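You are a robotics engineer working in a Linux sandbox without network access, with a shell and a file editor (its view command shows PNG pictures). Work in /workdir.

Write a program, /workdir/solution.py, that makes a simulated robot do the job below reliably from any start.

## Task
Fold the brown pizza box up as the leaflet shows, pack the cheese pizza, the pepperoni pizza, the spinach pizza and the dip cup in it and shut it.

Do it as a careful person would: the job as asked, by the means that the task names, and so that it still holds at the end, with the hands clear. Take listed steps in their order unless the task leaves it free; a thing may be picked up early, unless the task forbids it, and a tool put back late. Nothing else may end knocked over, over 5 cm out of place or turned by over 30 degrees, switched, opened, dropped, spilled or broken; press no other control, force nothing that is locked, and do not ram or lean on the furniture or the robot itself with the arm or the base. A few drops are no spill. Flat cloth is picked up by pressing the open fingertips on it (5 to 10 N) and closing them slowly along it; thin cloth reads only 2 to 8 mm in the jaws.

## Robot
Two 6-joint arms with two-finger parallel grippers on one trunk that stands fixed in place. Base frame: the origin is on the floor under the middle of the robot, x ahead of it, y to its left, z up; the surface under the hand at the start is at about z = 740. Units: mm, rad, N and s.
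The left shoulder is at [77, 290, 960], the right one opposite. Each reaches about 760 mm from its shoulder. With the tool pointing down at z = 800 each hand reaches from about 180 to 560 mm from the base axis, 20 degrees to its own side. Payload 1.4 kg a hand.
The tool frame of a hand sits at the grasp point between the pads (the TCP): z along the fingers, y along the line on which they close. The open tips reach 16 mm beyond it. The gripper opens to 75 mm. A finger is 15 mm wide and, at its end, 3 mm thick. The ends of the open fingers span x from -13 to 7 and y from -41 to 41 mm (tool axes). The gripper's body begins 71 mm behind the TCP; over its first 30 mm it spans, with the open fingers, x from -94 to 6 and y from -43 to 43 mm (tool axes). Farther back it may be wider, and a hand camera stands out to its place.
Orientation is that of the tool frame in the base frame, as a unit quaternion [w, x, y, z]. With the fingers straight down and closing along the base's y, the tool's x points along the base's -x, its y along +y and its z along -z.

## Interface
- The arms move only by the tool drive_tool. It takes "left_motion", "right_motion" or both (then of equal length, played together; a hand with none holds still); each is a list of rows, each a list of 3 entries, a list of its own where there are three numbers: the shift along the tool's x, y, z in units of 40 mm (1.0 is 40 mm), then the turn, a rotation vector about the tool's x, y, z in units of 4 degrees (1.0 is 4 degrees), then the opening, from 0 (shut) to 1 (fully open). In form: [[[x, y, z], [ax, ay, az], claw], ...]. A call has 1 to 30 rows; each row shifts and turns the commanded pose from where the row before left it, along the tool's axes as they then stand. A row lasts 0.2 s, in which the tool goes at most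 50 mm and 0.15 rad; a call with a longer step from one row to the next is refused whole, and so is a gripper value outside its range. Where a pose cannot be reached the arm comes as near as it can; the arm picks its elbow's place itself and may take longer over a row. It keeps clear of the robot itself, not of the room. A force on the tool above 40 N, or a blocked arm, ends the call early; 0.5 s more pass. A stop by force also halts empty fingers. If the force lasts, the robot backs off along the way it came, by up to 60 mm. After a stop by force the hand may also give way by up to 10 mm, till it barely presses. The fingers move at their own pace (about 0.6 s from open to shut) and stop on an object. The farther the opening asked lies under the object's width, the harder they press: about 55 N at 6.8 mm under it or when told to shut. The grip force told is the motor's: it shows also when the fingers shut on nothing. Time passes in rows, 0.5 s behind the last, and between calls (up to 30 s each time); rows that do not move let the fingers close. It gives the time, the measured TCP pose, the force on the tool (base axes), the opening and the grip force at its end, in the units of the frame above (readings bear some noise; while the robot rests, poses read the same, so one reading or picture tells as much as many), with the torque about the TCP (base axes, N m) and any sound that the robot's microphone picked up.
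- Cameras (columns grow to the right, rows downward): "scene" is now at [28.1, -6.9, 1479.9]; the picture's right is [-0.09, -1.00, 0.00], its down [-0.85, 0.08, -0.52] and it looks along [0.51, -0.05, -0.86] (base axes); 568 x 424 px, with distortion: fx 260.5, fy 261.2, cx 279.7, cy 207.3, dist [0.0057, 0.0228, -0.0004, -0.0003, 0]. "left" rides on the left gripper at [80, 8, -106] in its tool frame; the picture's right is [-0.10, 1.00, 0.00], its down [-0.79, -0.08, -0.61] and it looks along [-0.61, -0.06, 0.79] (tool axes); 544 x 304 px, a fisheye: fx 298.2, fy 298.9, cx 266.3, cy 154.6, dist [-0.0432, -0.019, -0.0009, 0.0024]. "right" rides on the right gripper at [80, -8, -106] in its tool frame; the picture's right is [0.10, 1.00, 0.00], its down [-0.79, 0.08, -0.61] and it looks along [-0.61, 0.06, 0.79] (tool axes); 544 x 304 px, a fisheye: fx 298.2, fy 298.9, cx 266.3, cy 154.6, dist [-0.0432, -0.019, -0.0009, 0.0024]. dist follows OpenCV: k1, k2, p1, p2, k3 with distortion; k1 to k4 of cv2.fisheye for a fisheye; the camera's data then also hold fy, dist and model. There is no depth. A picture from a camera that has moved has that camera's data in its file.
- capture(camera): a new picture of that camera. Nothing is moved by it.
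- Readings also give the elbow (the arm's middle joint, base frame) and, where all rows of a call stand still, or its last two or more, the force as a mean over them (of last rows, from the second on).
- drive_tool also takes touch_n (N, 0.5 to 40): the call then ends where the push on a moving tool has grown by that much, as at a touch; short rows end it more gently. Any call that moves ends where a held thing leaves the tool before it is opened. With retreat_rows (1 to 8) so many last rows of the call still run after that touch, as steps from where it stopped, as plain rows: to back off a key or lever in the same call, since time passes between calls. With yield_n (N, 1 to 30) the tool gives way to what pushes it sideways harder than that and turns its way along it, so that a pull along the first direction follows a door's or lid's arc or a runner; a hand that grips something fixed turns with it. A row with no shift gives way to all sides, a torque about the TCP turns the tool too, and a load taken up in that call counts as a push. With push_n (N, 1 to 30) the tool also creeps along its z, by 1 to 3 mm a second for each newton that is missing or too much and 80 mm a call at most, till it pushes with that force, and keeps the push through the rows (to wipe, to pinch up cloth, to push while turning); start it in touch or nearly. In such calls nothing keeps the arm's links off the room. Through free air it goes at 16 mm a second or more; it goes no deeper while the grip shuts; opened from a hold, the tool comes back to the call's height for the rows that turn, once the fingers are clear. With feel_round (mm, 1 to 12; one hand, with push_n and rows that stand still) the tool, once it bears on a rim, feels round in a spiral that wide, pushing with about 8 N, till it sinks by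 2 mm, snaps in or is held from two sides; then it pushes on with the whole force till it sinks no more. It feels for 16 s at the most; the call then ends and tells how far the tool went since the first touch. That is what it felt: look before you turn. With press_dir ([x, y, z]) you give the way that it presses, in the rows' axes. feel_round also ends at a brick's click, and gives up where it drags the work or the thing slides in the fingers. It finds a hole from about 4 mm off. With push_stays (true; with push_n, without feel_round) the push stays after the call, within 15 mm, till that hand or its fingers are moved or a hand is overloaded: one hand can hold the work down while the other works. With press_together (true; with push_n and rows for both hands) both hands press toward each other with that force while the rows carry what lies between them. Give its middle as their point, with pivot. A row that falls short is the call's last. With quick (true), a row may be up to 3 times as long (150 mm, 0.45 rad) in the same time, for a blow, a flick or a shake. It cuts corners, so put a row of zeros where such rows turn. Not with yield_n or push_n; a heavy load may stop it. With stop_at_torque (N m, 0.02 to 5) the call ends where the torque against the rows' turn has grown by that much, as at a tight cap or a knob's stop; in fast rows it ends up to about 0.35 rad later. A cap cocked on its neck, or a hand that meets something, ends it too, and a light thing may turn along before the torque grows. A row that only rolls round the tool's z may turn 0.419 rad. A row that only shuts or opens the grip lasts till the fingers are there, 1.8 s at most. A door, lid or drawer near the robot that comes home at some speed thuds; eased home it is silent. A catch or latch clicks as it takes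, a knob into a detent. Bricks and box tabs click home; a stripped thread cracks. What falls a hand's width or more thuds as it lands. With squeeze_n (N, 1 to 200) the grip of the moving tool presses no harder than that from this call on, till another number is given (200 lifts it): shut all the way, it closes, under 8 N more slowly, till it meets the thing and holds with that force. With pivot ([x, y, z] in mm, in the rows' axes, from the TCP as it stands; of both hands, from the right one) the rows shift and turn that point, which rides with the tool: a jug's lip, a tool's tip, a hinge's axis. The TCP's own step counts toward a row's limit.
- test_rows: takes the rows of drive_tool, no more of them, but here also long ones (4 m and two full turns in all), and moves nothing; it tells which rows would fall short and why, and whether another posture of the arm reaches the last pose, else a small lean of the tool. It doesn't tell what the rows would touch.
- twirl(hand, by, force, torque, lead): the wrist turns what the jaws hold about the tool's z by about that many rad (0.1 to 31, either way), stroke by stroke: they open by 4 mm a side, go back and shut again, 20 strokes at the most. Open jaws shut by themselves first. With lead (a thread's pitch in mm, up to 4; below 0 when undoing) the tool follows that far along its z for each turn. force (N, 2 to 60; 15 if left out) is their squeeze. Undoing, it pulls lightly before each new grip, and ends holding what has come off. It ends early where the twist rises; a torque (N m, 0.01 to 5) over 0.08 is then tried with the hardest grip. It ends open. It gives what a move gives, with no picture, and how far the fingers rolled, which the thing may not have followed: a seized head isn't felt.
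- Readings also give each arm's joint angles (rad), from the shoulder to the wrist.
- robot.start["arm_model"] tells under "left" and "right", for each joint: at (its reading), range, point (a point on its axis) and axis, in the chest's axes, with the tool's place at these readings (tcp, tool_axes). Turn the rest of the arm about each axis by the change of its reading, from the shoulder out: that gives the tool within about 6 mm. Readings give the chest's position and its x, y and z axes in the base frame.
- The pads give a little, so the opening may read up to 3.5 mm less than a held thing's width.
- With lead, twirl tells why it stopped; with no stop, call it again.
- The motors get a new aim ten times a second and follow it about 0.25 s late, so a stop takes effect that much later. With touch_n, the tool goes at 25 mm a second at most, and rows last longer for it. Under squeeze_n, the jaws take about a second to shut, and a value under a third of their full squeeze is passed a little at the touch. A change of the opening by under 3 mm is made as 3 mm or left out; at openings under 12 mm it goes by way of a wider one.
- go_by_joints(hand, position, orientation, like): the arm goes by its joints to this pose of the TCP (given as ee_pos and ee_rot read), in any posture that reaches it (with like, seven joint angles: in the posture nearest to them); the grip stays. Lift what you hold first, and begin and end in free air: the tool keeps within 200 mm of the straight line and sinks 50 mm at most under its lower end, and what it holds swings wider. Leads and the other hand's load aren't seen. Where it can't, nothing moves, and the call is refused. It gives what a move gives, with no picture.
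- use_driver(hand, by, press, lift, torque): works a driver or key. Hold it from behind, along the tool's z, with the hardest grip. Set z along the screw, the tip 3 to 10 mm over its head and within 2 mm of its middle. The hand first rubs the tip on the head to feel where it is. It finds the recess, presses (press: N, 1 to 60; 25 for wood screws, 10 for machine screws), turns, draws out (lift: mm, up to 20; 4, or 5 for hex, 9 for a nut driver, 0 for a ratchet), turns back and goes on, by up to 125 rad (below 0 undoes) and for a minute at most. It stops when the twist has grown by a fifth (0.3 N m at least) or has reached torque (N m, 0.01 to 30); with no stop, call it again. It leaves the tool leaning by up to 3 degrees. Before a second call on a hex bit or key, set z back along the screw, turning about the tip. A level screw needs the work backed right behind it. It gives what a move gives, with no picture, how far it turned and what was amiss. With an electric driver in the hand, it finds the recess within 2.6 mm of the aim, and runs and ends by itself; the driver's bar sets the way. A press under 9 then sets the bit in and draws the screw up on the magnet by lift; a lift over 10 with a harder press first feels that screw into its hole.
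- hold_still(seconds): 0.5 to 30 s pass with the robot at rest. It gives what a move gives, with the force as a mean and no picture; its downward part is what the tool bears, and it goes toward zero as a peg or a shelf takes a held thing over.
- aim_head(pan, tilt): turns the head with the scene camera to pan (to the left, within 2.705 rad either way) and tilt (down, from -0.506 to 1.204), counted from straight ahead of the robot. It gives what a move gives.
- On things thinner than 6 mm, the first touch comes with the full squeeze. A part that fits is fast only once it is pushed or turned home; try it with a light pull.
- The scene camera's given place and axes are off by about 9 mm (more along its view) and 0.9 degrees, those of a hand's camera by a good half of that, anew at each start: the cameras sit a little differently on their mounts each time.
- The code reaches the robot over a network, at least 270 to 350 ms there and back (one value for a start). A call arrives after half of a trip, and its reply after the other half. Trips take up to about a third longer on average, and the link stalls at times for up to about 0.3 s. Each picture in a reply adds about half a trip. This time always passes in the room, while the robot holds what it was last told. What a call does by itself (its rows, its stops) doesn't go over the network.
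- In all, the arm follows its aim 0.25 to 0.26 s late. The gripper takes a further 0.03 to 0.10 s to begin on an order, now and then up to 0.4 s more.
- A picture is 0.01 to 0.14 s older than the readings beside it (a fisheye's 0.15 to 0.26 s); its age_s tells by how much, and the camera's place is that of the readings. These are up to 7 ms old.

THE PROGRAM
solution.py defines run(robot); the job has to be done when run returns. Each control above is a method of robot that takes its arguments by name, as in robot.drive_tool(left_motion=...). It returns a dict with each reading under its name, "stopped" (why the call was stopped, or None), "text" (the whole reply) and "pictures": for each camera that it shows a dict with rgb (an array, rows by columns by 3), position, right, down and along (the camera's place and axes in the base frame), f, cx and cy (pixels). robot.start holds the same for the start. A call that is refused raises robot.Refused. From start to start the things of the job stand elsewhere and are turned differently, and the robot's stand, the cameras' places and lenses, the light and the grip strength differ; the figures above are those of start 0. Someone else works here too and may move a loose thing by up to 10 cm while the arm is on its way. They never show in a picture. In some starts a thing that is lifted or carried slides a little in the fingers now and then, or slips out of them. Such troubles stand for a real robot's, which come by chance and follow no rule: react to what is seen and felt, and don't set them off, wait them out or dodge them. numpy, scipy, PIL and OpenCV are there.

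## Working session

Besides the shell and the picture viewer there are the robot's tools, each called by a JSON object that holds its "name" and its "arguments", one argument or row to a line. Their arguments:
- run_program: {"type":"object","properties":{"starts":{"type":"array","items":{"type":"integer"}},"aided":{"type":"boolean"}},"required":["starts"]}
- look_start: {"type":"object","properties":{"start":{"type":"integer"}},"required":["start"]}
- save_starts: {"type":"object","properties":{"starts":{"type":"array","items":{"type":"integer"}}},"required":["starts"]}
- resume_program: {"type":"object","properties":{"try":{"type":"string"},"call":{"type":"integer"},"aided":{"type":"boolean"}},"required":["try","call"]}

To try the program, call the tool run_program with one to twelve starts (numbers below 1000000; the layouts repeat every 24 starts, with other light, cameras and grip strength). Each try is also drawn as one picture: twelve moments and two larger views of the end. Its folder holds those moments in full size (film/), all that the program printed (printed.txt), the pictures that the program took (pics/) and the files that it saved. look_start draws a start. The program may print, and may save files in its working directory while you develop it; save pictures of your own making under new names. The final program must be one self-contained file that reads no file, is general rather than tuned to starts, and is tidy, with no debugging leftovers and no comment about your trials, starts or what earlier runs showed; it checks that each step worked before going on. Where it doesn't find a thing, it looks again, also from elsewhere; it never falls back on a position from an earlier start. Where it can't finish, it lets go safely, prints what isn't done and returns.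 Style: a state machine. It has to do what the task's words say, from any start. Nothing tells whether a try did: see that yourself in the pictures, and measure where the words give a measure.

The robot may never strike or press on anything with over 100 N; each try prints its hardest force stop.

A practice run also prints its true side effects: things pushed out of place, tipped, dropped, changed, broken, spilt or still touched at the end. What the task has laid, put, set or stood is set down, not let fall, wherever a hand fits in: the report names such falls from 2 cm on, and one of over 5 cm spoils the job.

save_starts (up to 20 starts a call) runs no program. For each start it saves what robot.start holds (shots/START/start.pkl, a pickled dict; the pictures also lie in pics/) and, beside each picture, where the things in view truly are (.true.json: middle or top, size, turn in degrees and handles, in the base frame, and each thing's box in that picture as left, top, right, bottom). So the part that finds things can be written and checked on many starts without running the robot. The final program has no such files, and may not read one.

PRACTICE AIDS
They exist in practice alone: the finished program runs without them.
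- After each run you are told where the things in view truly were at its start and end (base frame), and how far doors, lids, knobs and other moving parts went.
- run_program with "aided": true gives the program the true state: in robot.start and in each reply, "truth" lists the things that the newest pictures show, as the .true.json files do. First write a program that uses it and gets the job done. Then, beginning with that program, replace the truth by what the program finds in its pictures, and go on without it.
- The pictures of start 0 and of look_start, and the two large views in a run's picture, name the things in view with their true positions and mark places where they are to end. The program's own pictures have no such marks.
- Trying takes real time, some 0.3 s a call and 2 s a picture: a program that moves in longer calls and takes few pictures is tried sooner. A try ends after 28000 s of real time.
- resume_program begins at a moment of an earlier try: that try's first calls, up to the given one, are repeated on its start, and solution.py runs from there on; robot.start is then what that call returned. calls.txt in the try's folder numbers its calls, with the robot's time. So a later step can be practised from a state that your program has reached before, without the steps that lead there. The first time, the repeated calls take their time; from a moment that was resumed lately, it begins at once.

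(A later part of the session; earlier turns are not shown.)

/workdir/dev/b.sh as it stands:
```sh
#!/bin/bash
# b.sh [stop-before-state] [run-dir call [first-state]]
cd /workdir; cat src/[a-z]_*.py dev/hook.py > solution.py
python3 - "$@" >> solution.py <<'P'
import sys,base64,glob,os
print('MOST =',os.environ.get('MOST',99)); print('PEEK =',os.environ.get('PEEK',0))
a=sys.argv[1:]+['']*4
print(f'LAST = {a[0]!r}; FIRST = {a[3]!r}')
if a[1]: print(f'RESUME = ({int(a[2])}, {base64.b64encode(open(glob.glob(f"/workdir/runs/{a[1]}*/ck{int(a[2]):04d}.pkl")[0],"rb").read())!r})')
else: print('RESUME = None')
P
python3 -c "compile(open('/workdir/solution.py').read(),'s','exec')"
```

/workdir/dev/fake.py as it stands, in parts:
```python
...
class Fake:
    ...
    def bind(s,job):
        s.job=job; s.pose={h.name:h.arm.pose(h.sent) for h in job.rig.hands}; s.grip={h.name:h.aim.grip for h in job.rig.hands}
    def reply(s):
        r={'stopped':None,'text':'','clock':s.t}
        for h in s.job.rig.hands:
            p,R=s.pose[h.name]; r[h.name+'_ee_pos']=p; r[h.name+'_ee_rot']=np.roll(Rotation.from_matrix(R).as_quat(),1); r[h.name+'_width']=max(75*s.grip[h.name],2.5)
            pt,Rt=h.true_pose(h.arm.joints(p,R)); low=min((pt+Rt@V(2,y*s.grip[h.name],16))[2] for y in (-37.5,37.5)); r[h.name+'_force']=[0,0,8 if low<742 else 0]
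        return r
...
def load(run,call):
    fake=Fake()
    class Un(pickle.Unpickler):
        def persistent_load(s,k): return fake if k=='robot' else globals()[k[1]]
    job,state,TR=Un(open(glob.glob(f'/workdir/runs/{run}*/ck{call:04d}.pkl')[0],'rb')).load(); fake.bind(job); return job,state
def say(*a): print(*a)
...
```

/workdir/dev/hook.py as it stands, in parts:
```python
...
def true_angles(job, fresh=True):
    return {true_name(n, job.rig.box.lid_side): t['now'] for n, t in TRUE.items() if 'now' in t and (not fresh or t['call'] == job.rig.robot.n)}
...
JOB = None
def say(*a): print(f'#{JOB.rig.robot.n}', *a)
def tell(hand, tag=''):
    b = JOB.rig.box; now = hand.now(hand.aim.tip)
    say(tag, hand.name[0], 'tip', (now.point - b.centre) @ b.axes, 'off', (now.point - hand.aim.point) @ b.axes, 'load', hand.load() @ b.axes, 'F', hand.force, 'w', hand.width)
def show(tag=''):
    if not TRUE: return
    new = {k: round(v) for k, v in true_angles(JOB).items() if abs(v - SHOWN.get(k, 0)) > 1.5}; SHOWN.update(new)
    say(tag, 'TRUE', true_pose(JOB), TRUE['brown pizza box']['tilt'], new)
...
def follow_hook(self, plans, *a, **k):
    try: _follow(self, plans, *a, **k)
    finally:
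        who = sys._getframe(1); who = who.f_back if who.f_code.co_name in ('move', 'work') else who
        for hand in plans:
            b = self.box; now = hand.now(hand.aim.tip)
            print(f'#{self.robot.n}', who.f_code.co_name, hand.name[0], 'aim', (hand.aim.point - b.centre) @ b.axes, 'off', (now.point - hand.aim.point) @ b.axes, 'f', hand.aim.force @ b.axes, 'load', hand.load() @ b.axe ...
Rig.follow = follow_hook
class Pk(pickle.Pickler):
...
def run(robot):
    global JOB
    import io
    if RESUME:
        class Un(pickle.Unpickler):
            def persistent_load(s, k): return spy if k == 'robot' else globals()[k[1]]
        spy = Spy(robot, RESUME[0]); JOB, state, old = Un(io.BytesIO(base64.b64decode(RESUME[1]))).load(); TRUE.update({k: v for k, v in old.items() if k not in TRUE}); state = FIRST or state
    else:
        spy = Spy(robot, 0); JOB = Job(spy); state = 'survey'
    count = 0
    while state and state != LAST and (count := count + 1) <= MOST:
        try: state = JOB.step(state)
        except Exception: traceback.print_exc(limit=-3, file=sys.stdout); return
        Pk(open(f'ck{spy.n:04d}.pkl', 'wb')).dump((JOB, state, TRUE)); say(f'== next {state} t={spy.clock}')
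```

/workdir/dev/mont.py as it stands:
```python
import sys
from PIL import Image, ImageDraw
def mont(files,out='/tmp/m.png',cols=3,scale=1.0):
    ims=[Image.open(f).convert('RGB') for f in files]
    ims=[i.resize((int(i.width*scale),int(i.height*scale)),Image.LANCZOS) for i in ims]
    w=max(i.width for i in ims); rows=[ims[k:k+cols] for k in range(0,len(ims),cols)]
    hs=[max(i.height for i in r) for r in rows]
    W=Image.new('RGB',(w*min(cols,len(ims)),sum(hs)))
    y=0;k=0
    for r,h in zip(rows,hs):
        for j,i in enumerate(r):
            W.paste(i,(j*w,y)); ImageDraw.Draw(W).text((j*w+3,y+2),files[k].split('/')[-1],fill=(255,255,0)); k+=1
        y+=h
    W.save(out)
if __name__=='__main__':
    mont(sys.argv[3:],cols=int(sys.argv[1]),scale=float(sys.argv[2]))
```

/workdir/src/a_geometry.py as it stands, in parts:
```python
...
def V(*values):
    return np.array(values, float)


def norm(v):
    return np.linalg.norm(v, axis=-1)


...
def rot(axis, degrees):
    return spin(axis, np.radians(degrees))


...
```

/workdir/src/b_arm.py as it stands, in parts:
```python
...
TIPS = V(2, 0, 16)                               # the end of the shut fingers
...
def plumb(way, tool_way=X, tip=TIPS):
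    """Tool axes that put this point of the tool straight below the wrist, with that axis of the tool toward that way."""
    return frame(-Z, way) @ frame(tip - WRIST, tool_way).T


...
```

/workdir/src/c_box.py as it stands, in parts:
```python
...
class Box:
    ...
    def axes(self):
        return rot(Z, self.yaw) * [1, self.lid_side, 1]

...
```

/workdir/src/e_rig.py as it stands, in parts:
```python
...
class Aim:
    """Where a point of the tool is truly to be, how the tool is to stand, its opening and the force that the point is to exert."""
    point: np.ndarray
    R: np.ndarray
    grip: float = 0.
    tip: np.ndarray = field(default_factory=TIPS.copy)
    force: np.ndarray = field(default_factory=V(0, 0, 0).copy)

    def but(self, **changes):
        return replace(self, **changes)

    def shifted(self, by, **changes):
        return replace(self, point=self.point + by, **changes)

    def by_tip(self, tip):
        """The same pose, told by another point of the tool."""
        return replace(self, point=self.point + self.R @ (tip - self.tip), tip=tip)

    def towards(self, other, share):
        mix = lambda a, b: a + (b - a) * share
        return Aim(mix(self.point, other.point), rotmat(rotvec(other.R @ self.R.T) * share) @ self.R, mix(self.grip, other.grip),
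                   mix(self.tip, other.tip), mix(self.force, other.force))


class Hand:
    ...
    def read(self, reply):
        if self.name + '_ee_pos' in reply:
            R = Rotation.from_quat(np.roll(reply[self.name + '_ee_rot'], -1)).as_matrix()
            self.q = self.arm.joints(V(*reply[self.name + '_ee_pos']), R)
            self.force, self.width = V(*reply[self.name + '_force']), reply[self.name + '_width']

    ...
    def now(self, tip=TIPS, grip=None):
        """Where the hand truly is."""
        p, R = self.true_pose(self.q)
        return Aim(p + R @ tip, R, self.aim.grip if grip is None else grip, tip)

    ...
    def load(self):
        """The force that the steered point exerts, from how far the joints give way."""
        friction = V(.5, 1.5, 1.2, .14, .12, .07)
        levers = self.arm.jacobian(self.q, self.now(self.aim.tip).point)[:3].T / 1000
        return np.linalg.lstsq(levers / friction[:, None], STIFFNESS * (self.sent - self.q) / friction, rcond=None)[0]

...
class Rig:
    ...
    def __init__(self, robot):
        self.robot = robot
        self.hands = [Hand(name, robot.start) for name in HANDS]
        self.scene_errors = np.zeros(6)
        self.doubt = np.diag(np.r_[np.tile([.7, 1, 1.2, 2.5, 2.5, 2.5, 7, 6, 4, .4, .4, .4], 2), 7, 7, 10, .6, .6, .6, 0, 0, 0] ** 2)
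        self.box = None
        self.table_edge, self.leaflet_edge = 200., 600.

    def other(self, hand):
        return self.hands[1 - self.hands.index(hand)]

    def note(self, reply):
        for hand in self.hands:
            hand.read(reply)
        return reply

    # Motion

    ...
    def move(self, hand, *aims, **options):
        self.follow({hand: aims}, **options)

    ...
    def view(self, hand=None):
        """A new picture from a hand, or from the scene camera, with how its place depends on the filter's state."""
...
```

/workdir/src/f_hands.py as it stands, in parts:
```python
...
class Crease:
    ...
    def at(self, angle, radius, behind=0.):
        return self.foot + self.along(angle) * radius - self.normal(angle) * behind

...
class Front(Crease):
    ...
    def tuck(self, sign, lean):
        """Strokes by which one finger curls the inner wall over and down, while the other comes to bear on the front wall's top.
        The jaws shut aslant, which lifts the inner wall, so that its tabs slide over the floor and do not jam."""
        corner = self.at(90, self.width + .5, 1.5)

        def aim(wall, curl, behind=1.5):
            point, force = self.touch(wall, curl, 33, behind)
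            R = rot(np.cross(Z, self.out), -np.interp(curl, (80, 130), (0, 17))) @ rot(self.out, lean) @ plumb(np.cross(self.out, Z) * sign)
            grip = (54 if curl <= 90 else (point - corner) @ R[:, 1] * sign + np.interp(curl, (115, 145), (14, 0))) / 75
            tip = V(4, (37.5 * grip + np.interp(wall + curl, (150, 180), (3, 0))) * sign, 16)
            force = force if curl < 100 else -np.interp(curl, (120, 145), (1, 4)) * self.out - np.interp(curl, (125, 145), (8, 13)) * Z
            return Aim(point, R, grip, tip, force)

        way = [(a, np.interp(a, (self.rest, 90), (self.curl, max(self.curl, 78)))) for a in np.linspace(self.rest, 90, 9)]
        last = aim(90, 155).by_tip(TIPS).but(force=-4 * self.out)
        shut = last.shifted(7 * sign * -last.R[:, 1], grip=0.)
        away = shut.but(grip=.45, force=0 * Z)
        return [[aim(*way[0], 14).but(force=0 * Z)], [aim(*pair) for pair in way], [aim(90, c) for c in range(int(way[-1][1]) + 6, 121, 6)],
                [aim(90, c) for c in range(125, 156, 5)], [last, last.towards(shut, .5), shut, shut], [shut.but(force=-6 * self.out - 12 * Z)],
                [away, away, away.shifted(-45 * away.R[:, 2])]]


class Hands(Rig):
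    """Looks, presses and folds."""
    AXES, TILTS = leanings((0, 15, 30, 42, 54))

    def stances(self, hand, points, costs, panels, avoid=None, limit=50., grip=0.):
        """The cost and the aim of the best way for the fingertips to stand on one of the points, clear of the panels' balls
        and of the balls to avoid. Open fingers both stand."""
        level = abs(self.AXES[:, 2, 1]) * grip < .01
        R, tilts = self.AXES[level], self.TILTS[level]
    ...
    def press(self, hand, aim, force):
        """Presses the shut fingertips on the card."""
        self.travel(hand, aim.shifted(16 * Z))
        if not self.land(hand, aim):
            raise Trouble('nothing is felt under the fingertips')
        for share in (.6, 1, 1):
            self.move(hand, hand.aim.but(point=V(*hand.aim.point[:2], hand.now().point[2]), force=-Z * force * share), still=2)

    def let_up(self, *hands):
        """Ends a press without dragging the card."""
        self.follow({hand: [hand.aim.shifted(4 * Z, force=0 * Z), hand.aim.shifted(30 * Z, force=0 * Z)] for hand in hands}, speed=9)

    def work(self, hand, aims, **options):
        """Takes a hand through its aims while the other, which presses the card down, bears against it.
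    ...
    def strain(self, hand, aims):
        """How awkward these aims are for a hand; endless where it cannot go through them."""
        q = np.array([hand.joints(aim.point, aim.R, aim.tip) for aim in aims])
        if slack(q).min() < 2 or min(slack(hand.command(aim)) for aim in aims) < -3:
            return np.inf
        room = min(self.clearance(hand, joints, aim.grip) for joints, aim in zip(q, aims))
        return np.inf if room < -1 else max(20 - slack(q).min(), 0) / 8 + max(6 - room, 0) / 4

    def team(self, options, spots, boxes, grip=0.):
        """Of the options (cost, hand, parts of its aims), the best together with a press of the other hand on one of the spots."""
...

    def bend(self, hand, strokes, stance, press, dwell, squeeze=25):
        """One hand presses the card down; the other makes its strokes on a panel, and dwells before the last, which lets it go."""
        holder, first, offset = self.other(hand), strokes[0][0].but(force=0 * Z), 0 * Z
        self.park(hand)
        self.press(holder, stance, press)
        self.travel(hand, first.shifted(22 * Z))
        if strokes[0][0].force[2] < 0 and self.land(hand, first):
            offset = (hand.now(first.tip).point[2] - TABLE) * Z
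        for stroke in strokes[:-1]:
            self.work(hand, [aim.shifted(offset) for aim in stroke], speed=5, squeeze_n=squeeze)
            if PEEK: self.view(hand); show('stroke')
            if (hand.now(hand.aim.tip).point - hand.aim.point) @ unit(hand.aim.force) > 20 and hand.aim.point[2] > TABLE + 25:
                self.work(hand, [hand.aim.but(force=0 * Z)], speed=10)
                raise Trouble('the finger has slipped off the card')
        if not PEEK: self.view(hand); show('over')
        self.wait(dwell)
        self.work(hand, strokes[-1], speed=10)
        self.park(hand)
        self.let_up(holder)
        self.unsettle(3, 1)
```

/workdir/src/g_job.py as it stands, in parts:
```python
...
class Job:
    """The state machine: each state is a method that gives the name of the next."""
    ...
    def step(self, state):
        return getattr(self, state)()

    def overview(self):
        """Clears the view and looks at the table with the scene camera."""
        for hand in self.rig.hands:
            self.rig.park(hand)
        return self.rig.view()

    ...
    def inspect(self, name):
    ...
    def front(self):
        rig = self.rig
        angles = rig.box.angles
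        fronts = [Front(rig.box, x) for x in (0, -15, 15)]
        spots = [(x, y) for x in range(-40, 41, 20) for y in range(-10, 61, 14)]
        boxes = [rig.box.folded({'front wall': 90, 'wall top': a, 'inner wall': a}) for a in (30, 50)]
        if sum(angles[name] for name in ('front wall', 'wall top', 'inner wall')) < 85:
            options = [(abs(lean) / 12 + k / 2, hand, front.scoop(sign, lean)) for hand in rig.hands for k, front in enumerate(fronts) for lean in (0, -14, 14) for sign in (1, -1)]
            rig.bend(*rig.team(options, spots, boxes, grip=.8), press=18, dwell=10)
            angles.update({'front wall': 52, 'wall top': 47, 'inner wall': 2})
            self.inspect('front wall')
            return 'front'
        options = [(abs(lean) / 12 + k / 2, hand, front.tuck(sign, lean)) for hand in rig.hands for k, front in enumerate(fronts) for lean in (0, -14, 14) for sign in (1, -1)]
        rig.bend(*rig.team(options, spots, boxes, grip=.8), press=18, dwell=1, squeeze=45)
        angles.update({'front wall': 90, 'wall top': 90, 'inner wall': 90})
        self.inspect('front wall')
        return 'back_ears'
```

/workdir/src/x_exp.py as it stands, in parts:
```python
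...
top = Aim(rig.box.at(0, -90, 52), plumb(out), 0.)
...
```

```bash
cd /workdir; rm src/x_exp.py; python3 - <<'P'
s=open('src/e_rig.py').read()
s=s.replace('''    force: np.ndarray = field(default_factory=V(0, 0, 0).copy)
''','''    force: np.ndarray = field(default_factory=V(0, 0, 0).copy)
    squeeze: float = 25.
''').replace("mix(self.tip, other.tip), mix(self.force, other.force))","mix(self.tip, other.tip), mix(self.force, other.force), other.squeeze)")
s=s.replace('''"""Where a point of the tool is truly to be, how the tool is to stand, its opening and the force that the point is to exert."""''','''"""Where a point of the tool is truly to be, how the tool is to stand, its opening, the force that the point is to exert
    and the most that the jaws may press."""''')
s=s.replace('''        self.box = None
''','''        self.box, self.clicks = None, 0
''')
s=s.replace('''            hand.read(reply)
        return reply
''','''            hand.read(reply)
        self.clicks += str(reply.get('heard')).count('click')
        return reply
''')
open('src/e_rig.py','w').write(s)
s=open('src/f_hands.py').read()
old=s[s.index("        way = [(a, np.interp(a, (self.rest, 90), (self.curl, max"):s.index("class Hands(Rig):")]
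new='''        way = [(a, np.interp(a, (self.rest, 90), (self.curl, max(self.curl, 78)))) for a in np.linspace(self.rest, 90, 9)]
        last = aim(90, 155).by_tip(TIPS).but(force=-4 * self.out - 6 * Z, squeeze=45)
        shut = last.shifted(7 * sign * -last.R[:, 1], grip=0., force=-5 * self.out - 12 * Z)
        seated = shut.shifted(4 * self.out + Z, R=rot(np.cross(self.out, Z), 10) @ shut.R, force=-3 * self.out - 18 * Z)
        away = seated.but(grip=.5, force=0 * Z)
        return [[aim(*way[0], 14).but(force=0 * Z)], [aim(*pair) for pair in way], [aim(90, c) for c in range(int(way[-1][1]) + 6, 121, 6)],
                [aim(90, c) for c in range(125, 156, 5)], [last, last.towards(shut, .5)] + [shut] * 8, [seated] * 4,
                [seated.but(squeeze=13)] * 6, [seated.but(squeeze=8)] * 6, [away] * 3 + [away.shifted(-38 * away.R[:, 2])]]


'''
s=s.replace(old,new)
s=s.replace("def bend(self, hand, strokes, stance, press, dwell, squeeze=25):","def bend(self, hand, strokes, stance, press, dwell):").replace("speed=5, squeeze_n=squeeze)","speed=5, squeeze_n=stroke[-1].squeeze)")
s=s.replace("self.work(hand, strokes[-1], speed=10)","self.work(hand, strokes[-1], speed=10, squeeze_n=strokes[-1][-1].squeeze)")
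open('src/f_hands.py','w').write(s)
s=open('src/g_job.py').read()
old=s[s.index("        rig.bend(*rig.team(options, spots, boxes, grip=.8), press=18, dwell=1, squeeze=45)"):]
new='''        spots = [(x, y) for x in range(-40, 41, 20) for y in (60, 80, 120, 160)]
        rig.bend(*rig.team(options, spots, boxes, grip=.8), press=20, dwell=1)
        angles.update({'front wall': 90, 'wall top': 90, 'inner wall': 90})
        self.inspect('front wall')
        say('clicks', rig.clicks)
        return 'seat'

    def seat(self):
        """Presses the inner wall right down, with the open fingertips a little askew so that one is sure to meet its top."""
        rig = self.rig
        aims = [(hand, Aim(rig.box.at(0, -90.5, 52), rot(Z, 5) @ plumb(way * rig.box.axes[:, 1]), .8)) for hand in rig.hands for way in (1, -1)]
        hand, aim = min(aims, key=lambda pair: rig.strain(pair[0], pair[1:]) + norm(pair[1].point - pair[0].arm.base) / 100)
        rig.press(hand, aim, 24)
        rig.view(hand); show('pressed')
        rig.let_up(hand)
        self.inspect('front wall')
        return 'back_ears'
'''
s=s.replace(old,new)
open('src/g_job.py','w').write(s)
s=open('dev/hook.py').read()
s=s.replace("*[l for l in self.robot.last['text'].split('\\n') if 'sound' in l or 'click' in l]","self.robot.last.get('heard', ''), *[l for l in self.robot.last['text'].split('\\n') if 'leant' in l]")
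s=s.replace("            return r\n        if name.startswith","            for l in r.get('text', '').split('\\n'):\n                if 'leant' in l or l.startswith('heard'): print(f'#{s.n}', l)\n            return r\n        if name.startswith")
s=s.replace("state = FIRST or state","state = FIRST or state; JOB.rig.__dict__.setdefault('clicks', 0)")
open('dev/hook.py','w').write(s)
s=open('dev/fake.py').read()
s=s.replace("fake.bind(job); return","fake.bind(job); job.rig.__dict__.setdefault('clicks',0); return")
open('dev/fake.py','w').write(s)
P
cat > /tmp/t.py <<'P'
exec(open('/workdir/dev/fake.py').read())
job,state=load('042',257)
def insp(s,name): s.overview()
Job.inspect=insp
t=time.time()
while state!='back_ears': state=job.step(state); print(state,job.rig.robot.t,job.rig.robot.n,time.time()-t)
P
python3 /tmp/t.py 2>&1 | tail -5; PEEK=1 MOST=2 dev/b.sh back_ears 042 257
```

```text
                                    ~~~~~~~~^^^^^^^
  File "<string>", line 12, in step
  File "<string>", line 132, in seat
  File "<string>", line 175, in press
Trouble: nothing is felt under the fingertips
```

{"name": "resume_program", "arguments": {
  "try": "042_start4",
  "call": 257,
  "aided": true
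}}

```text
start 4: the program ran to its end; ended at 808 s after 58 calls; force stops 0; side effects: none; picture: runs/048_start4/film.png
truly, at the start (base frame, mm): brown pizza box middle [466.0, -72.0, 741.0], turned 5.0 degrees; cheese pizza middle [469.0, 381.0, 760.0], turned -53.0 degrees; brown pizza box inside top [466.0, -70.0, 743.0], turned 5.0 degrees; pepperoni pizza middle [594.0, -483.0, 760.0], turned 113.0 degrees; spinach pizza middle [548.0, 441.0, 760.0], turned 27.0 degrees; dip cup middle [498.0, -454.0, 762.0], turned 73.0 degrees; brown pizza box left front ear middle [362.0, -204.0, 741.0], turned to -0.0 degrees (shut 90.0, open 0.0); brown pizza box left side middle [351.0, -82.0, 741.0], turned to 0.0 degrees (shut 90.0, open 0.0); brown pizza box front wall middle [477.0, -192.0, 741.0], turned to -0.0 degrees (shut 90.0, open 0.0); brown pizza box wall top middle [479.0, -219.0, 741.0], turned to -0.0 degrees (shut 90.0, open 0.0); brown pizza box inner wall middle [482.0, -246.0, 741.0], turned to 0.0 degrees (shut 90.0, open 0.0); brown pizza box left back ear middle [340.0, 37.0, 741.0], turned to 0.0 degrees (shut 90.0, open 0.0); brown pizza box right front ear middle [592.0, -183.0, 741.0], turned to -0.0 degrees (shut 90.0, open 0.0); brown pizza box back wall middle [454.0, 49.0, 741.0], turned to -0.0 degrees (shut 90.0, open 0.0); brown pizza box right side middle [581.0, -61.0, 741.0], turned to 0.0 degrees (shut 90.0, open 0.0); brown pizza box lid flap middle [433.0, 274.0, 741.0], turned to 0.0 degrees (shut 90.0, open 0.0)
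truly, at the end (base frame, mm): brown pizza box middle [399.0, -90.0, 742.0], turned 2.0 degrees; cheese pizza middle [469.0, 381.0, 760.0], turned -53.0 degrees; brown pizza box inside top [399.0, -88.0, 743.0], turned 2.0 degrees; pepperoni pizza middle [594.0, -483.0, 760.0], turned 113.0 degrees; spinach pizza middle [548.0, 441.0, 760.0], turned 27.0 degrees; dip cup middle [498.0, -454.0, 762.0], turned 73.0 degrees; serving board middle [508.0, 411.0, 746.0], turned -53.0 degrees; serving board middle [546.0, -468.0, 746.0], turned 73.0 degrees; brown pizza box lid flap middle [388.0, 257.0, 742.0], turned to 0.0 degrees (shut 90.0, open 0.0); brown pizza box wall top middle [403.0, -183.0, 790.0], turned to 80.2 degrees (shut 90.0, open 0.0); brown pizza box front wall middle [403.0, -187.0, 766.0], turned to 89.5 degrees (shut 90.0, open 0.0); brown pizza box inner wall middle [402.0, -179.0, 767.0], turned to 98.9 degrees (shut 90.0, open 0.0)
truly, parts that move: brown pizza box left front ear turns from 90 (shut) to 0 (open) degrees: -0 at the start, -0 to 92.4 on the way, 89.6 at the end; brown pizza box left side turns from 90 (shut) to 0 (open) degrees: 0 at the start, 0 to 90.2 on the way, 90.1 at the end; brown pizza box front wall turns from 90 (shut) to 0 (open) degrees: -0 at the start, -0 to 90.7 on the way, 89.5 at the end; brown pizza box wall top turns from 90 (shut) to 0 (open) degrees: -0 at the start, -0 to 98.3 on the way, 80.2 at the end; brown pizza box inner wall turns from 90 (shut) to 0 (open) degrees: 0 at the start, 0 to 100.6 on the way, 98.9 at the end; brown pizza box left back ear turns from 90 (shut) to 0 (open) degrees: 0 at the start, -13.3 to 0 on the way, -13.3 at the end; brown pizza box right front ear turns from 90 (shut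) to 0 (open) degrees: -0 at the start, -0 to 92.4 on the way, 89.6 at the end; brown pizza box back wall turns from 90 (shut) to 0 (open) degrees: -0 at the start, -0 to -0 on the way, -0 at the end
#257 team 1.9 right [  -0.  -134.1   81.2] [0.24, 0.01, -0.97] holder [-20. 120.   3.] [0.34, -0.34, -0.87]
#267 stroke TRUE [399. -90.   2.] 0 {'wall top': 47, 'front wall': 52, 'near front ear': 90, 'far front ear': 86, 'near back ear': -13, 'far back ear': -15}
#269 stroke TRUE [399. -90.   2.] 0 {'inner wall': 5, 'wall top': 68, 'front wall': 91, 'near front ear': 92, 'far front ear': 92, 'near side': 88}
#271 stroke TRUE [399. -90.   2.] 0 {'inner wall': 14, 'wall top': 97, 'near side': 90, 'far side': 90}
#273 stroke TRUE [399. -90.   2.] 0 {'inner wall': 49}
#275 stroke TRUE [399. -90.   2.] 0 {'inner wall': 91, 'wall top': 76}
#276 heard: click, click
#277 stroke TRUE [399. -90.   2.] 0 {'inner wall': 101, 'wall top': 80, 'near front ear': 90, 'far front ear': 90}
#279 stroke TRUE [399. -90.   2.] 0 {}
#281 stroke TRUE [399. -90.   2.] 0 {}
#288 rest TRUE [399. -90.   2.] 0 {'inner wall': 99}
#292 rest TRUE [399. -90.   2.] 0 {}
#294 clicks 2
#294 == next seat t=760.0
#304 pressed TRUE [399. -90.   2.] 0 {}
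#308 rest TRUE [399. -90.   2.] 0 {}
#313 rest TRUE [399. -90.   2.] 0 {}
#315 == next back_ears t=807.8
```

```bash
cd /workdir; grep -E 'land|press|bend r' runs/048_start4/detail.txt | cut -c1-200 | tail -14; python3 dev/mont.py 2 1.4 $(ls runs/048_start4/pics/*{right,left}.png | sort | tail -5 | head -4)
```

```text
#272 bend r aim [  0.  -74.3  19.4] off [-1.8 -0.3  1.6] f [ -0.   4. -13.] load [  1.5   3.4 -18.2] F [ 1.3 -3.3 11.3] w 32.0 
#274 bend r aim [  1.9 -96.   26.5] off [-1.7  2.3  0.9] f [ -0.   5. -12.] load [  1.2   4.2 -12.1] F [-1.9 -6.  14.2] w 20.2 
#276 bend r aim [   1.9 -100.    27.5] off [-2.3  2.  -0. ] f [ -0.   3. -18.] load [ 0.6  5.2 -9.8] F [ -1.7 -10.3  18.5] w 16.3 click, click
#278 bend r aim [   1.9 -100.    27.5] off [-1.9  1.6 -0.1] f [ -0.   3. -18.] load [  0.6   3.5 -14.9] F [-1.  -7.2 15.5] w 17.5 
#280 bend r aim [   1.9 -100.    27.5] off [-1.7  1.4 -0.2] f [ -0.   3. -18.] load [  0.6   2.5 -17.5] F [-1.9 -5.2 14.2] w 18.0 
#283 bend r aim [ -7.4 -83.3  60.4] off [ 0.7  0.5 -0.7] f [0. 0. 0.] load [-0.2  1.   2.6] F [ 1.2 -0.  -2.9] w 37.1 
#296 land r aim [ -0.  -90.5  57. ] off [ 0.4 -1.9  3.3] f [0. 0. 0.] load [ 1.   1.3 -8.7] F [-0.3 -0.3  2.6] w 60.0 
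#297 land r aim [ -0.  -90.5  51. ] off [ 0.  -1.9  2.7] f [0. 0. 0.] load [ 0.8  1.1 -7.2] F [0.7 1.  1.5] w 60.0 
#298 land r aim [ -0.  -90.5  49.3] off [ 0.7 -1.4  2.8] f [0. 0. 0.] load [ 0.8  1.  -7.3] F [-1.2 -0.9  2.4] w 60.0 
#299 land r aim [ -0.  -90.5  47.6] off [ 0.6 -1.3  2.8] f [0. 0. 0.] load [ 0.8  0.9 -7.4] F [-0.9 -0.2  1.9] w 60.0 
#300 land r aim [ -0.  -90.5  45.9] off [ 0.8 -1.8  3.8] f [0. 0. 0.] load [ 1.   1.3 -9.9] F [1.1 0.2 6.1] w 60.0 
#301 press r aim [  0.3 -90.7  50.2] off [ 0.4 -2.5 -0.6] f [  0.    0.  -14.4] load [  0.    1.  -13.9] F [-3.4 -1.5 10.4] w 59.8 
#302 press r aim [  0.3 -90.7  49.6] off [-0.8 -2.1 -1. ] f [  0.   0. -24.] load [ -0.2   0.5 -22.2] F [ 2.4  0.6 19.7] w 59.8 
#303 press r aim [  0.3 -90.7  48.6] off [-1.8 -2.7 -0.5] f [  0.   0. -24.] load [  0.    0.7 -23.6] F [ 2.1  0.3 20.7] w 59.8 
```

View /tmp/m.png

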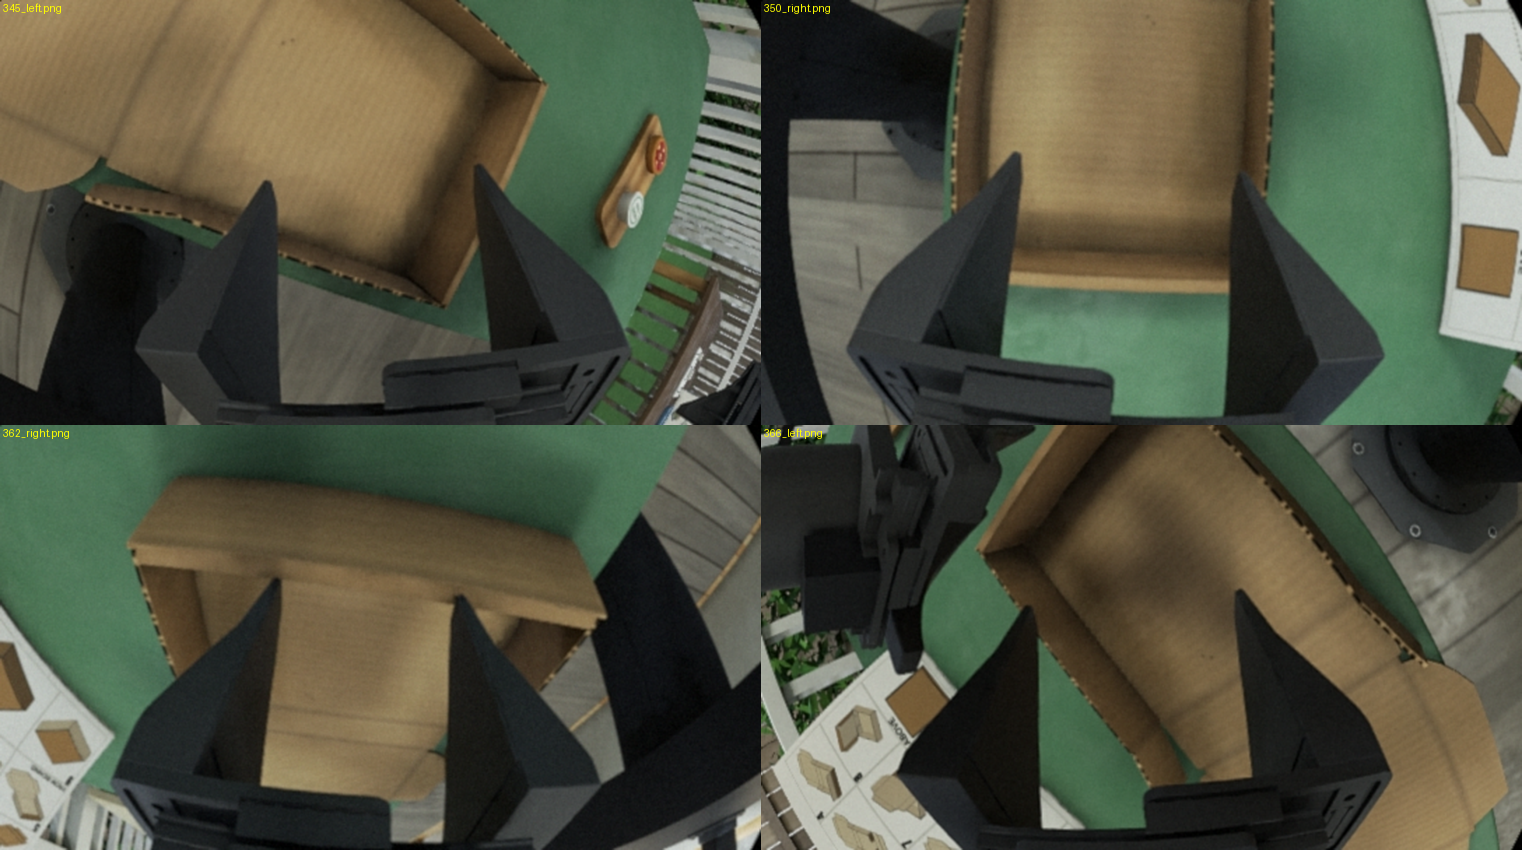

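```bash
cd /workdir; cat > src/x_exp.py <<'P'


def short(tag=''):
    a = true_angles(JOB)
    say(tag, {k: round(v, 1) for k, v in a.items() if k in ('front wall', 'wall top', 'inner wall')})
def e_try(self):
    rig = self.rig; hand = rig.hands[1]
    aim = Aim(rig.box.at(0, -92, 52), plumb(-rig.box.axes[:, 1]), .8)
    rig.press(hand, aim, 20)
    for f in (26, 32, 36):
        for _ in range(2): rig.move(hand, hand.aim.but(point=V(*hand.aim.point[:2], hand.now().point[2]), force=-Z * f), still=3)
        rig.view(hand); short(f); tell(hand)
    rig.let_up(hand); rig.view(hand); short('off')
Job.e_try = e_try
P
dev/b.sh '' 048 315 e_try; rm src/x_exp.py
```

```text
(no output)
```

{"name": "resume_program", "arguments": {
  "try": "048_start4",
  "call": 315,
  "aided": true
}}

```text
start 4: the program ran to its end; ended at 840 s after 20 calls; force stops 0; side effects: none; picture: runs/049_start4/film.png
truly, at the start (base frame, mm): brown pizza box middle [466.0, -72.0, 741.0], turned 5.0 degrees; cheese pizza middle [469.0, 381.0, 760.0], turned -53.0 degrees; brown pizza box inside top [466.0, -70.0, 743.0], turned 5.0 degrees; pepperoni pizza middle [594.0, -483.0, 760.0], turned 113.0 degrees; spinach pizza middle [548.0, 441.0, 760.0], turned 27.0 degrees; dip cup middle [498.0, -454.0, 762.0], turned 73.0 degrees; brown pizza box left front ear middle [362.0, -204.0, 741.0], turned to -0.0 degrees (shut 90.0, open 0.0); brown pizza box left side middle [351.0, -82.0, 741.0], turned to 0.0 degrees (shut 90.0, open 0.0); brown pizza box front wall middle [477.0, -192.0, 741.0], turned to -0.0 degrees (shut 90.0, open 0.0); brown pizza box wall top middle [479.0, -219.0, 741.0], turned to -0.0 degrees (shut 90.0, open 0.0); brown pizza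 box inner wall middle [482.0, -246.0, 741.0], turned to 0.0 degrees (shut 90.0, open 0.0); brown pizza box left back ear middle [340.0, 37.0, 741.0], turned to 0.0 degrees (shut 90.0, open 0.0); brown pizza box right front ear middle [592.0, -183.0, 741.0], turned to -0.0 degrees (shut 90.0, open 0.0); brown pizza box back wall middle [454.0, 49.0, 741.0], turned to -0.0 degrees (shut 90.0, open 0.0); brown pizza box right side middle [581.0, -61.0, 741.0], turned to 0.0 degrees (shut 90.0, open 0.0); brown pizza box lid flap middle [433.0, 274.0, 741.0], turned to 0.0 degrees (shut 90.0, open 0.0)
truly, at the end (base frame, mm): brown pizza box middle [399.0, -90.0, 742.0], turned 2.0 degrees; cheese pizza middle [469.0, 381.0, 760.0], turned -53.0 degrees; brown pizza box inside top [399.0, -88.0, 743.0], turned 2.0 degrees; pepperoni pizza middle [594.0, -483.0, 760.0], turned 113.0 degrees; spinach pizza middle [548.0, 441.0, 760.0], turned 27.0 degrees; dip cup middle [498.0, -454.0, 762.0], turned 73.0 degrees; brown pizza box wall top middle [402.0, -183.0, 789.0], turned to 93.6 degrees (shut 90.0, open 0.0); brown pizza box front wall middle [403.0, -187.0, 766.0], turned to 89.4 degrees (shut 90.0, open 0.0); brown pizza box inner wall middle [402.0, -179.0, 765.0], turned to 85.6 degrees (shut 90.0, open 0.0); brown pizza box left front ear middle [340.0, -185.0, 765.0], turned to 89.6 degrees (shut 90.0, open 0.0); brown pizza box right front ear middle [465.0, -181.0, 765.0], turned to 89.6 degrees (shut 90.0, open 0.0); brown pizza box left side middle [308.0, -93.0, 766.0], turned to 90.1 degrees (shut 90.0, open 0.0); brown pizza box right side middle [491.0, -87.0, 766.0], turned to 90.1 degrees (shut 90.0, open 0.0); brown pizza box back wall middle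 [395.0, 31.0, 742.0], turned to -0.0 degrees (shut 90.0, open 0.0); brown pizza box left back ear middle [298.0, 26.0, 765.0], turned to -13.3 degrees (shut 90.0, open 0.0); brown pizza box right back ear middle [494.0, 33.0, 765.0], turned to -14.9 degrees (shut 90.0, open 0.0)
truly, parts that move: brown pizza box left front ear turns from 90 (shut) to 0 (open) degrees: -0 at the start, -0 to 92.4 on the way, 89.6 at the end; brown pizza box left side turns from 90 (shut) to 0 (open) degrees: 0 at the start, 0 to 90.2 on the way, 90.1 at the end; brown pizza box front wall turns from 90 (shut) to 0 (open) degrees: -0 at the start, -0 to 90.7 on the way, 89.4 at the end; brown pizza box wall top turns from 90 (shut) to 0 (open) degrees: -0 at the start, -0 to 98.3 on the way, 93.6 at the end; brown pizza box inner wall turns from 90 (shut) to 0 (open) degrees: 0 at the start, 0 to 100.6 on the way, 85.6 at the end; brown pizza box left back ear turns from 90 (shut) to 0 (open) degrees: 0 at the start, -13.3 to 0 on the way, -13.3 at the end; brown pizza box right front ear turns from 90 (shut) to 0 (open) degrees: -0 at the start, -0 to 92.4 on the way, 89.6 at the end; brown pizza box back wall turns from 90 (shut) to 0 (open) degrees: -0 at the start, -0 to -0 on the way, -0 at the end
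#327 26 {'wall top': 86.8, 'front wall': 89.4, 'inner wall': 92.3}
#327  r tip [ -3.4 -95.5  47.4] off [-3.5 -3.4 -0.3] load [  0.1   0.9 -26.6] F [ 1.6  0.5 23.5] w 59.8
#330 32 {'wall top': 89.7, 'front wall': 89.4, 'inner wall': 89.4}
#330  r tip [ -5.6 -95.3  44.3] off [-5.8 -3.2 -1.5] load [  0.3   0.6 -30.1] F [ 3.   1.1 28.3] w 59.7
#333 36 {'wall top': 93.5, 'front wall': 89.5, 'inner wall': 85.7}
#333  r tip [ -6.7 -95.7  42.4] off [-6.8 -3.6 -0.4] load [  0.5   0.7 -36.9] F [ 0.3  0.  33.9] w 59.7
#335 off {'wall top': 93.6, 'front wall': 89.4, 'inner wall': 85.6}
#335 == next None t=839.5
```

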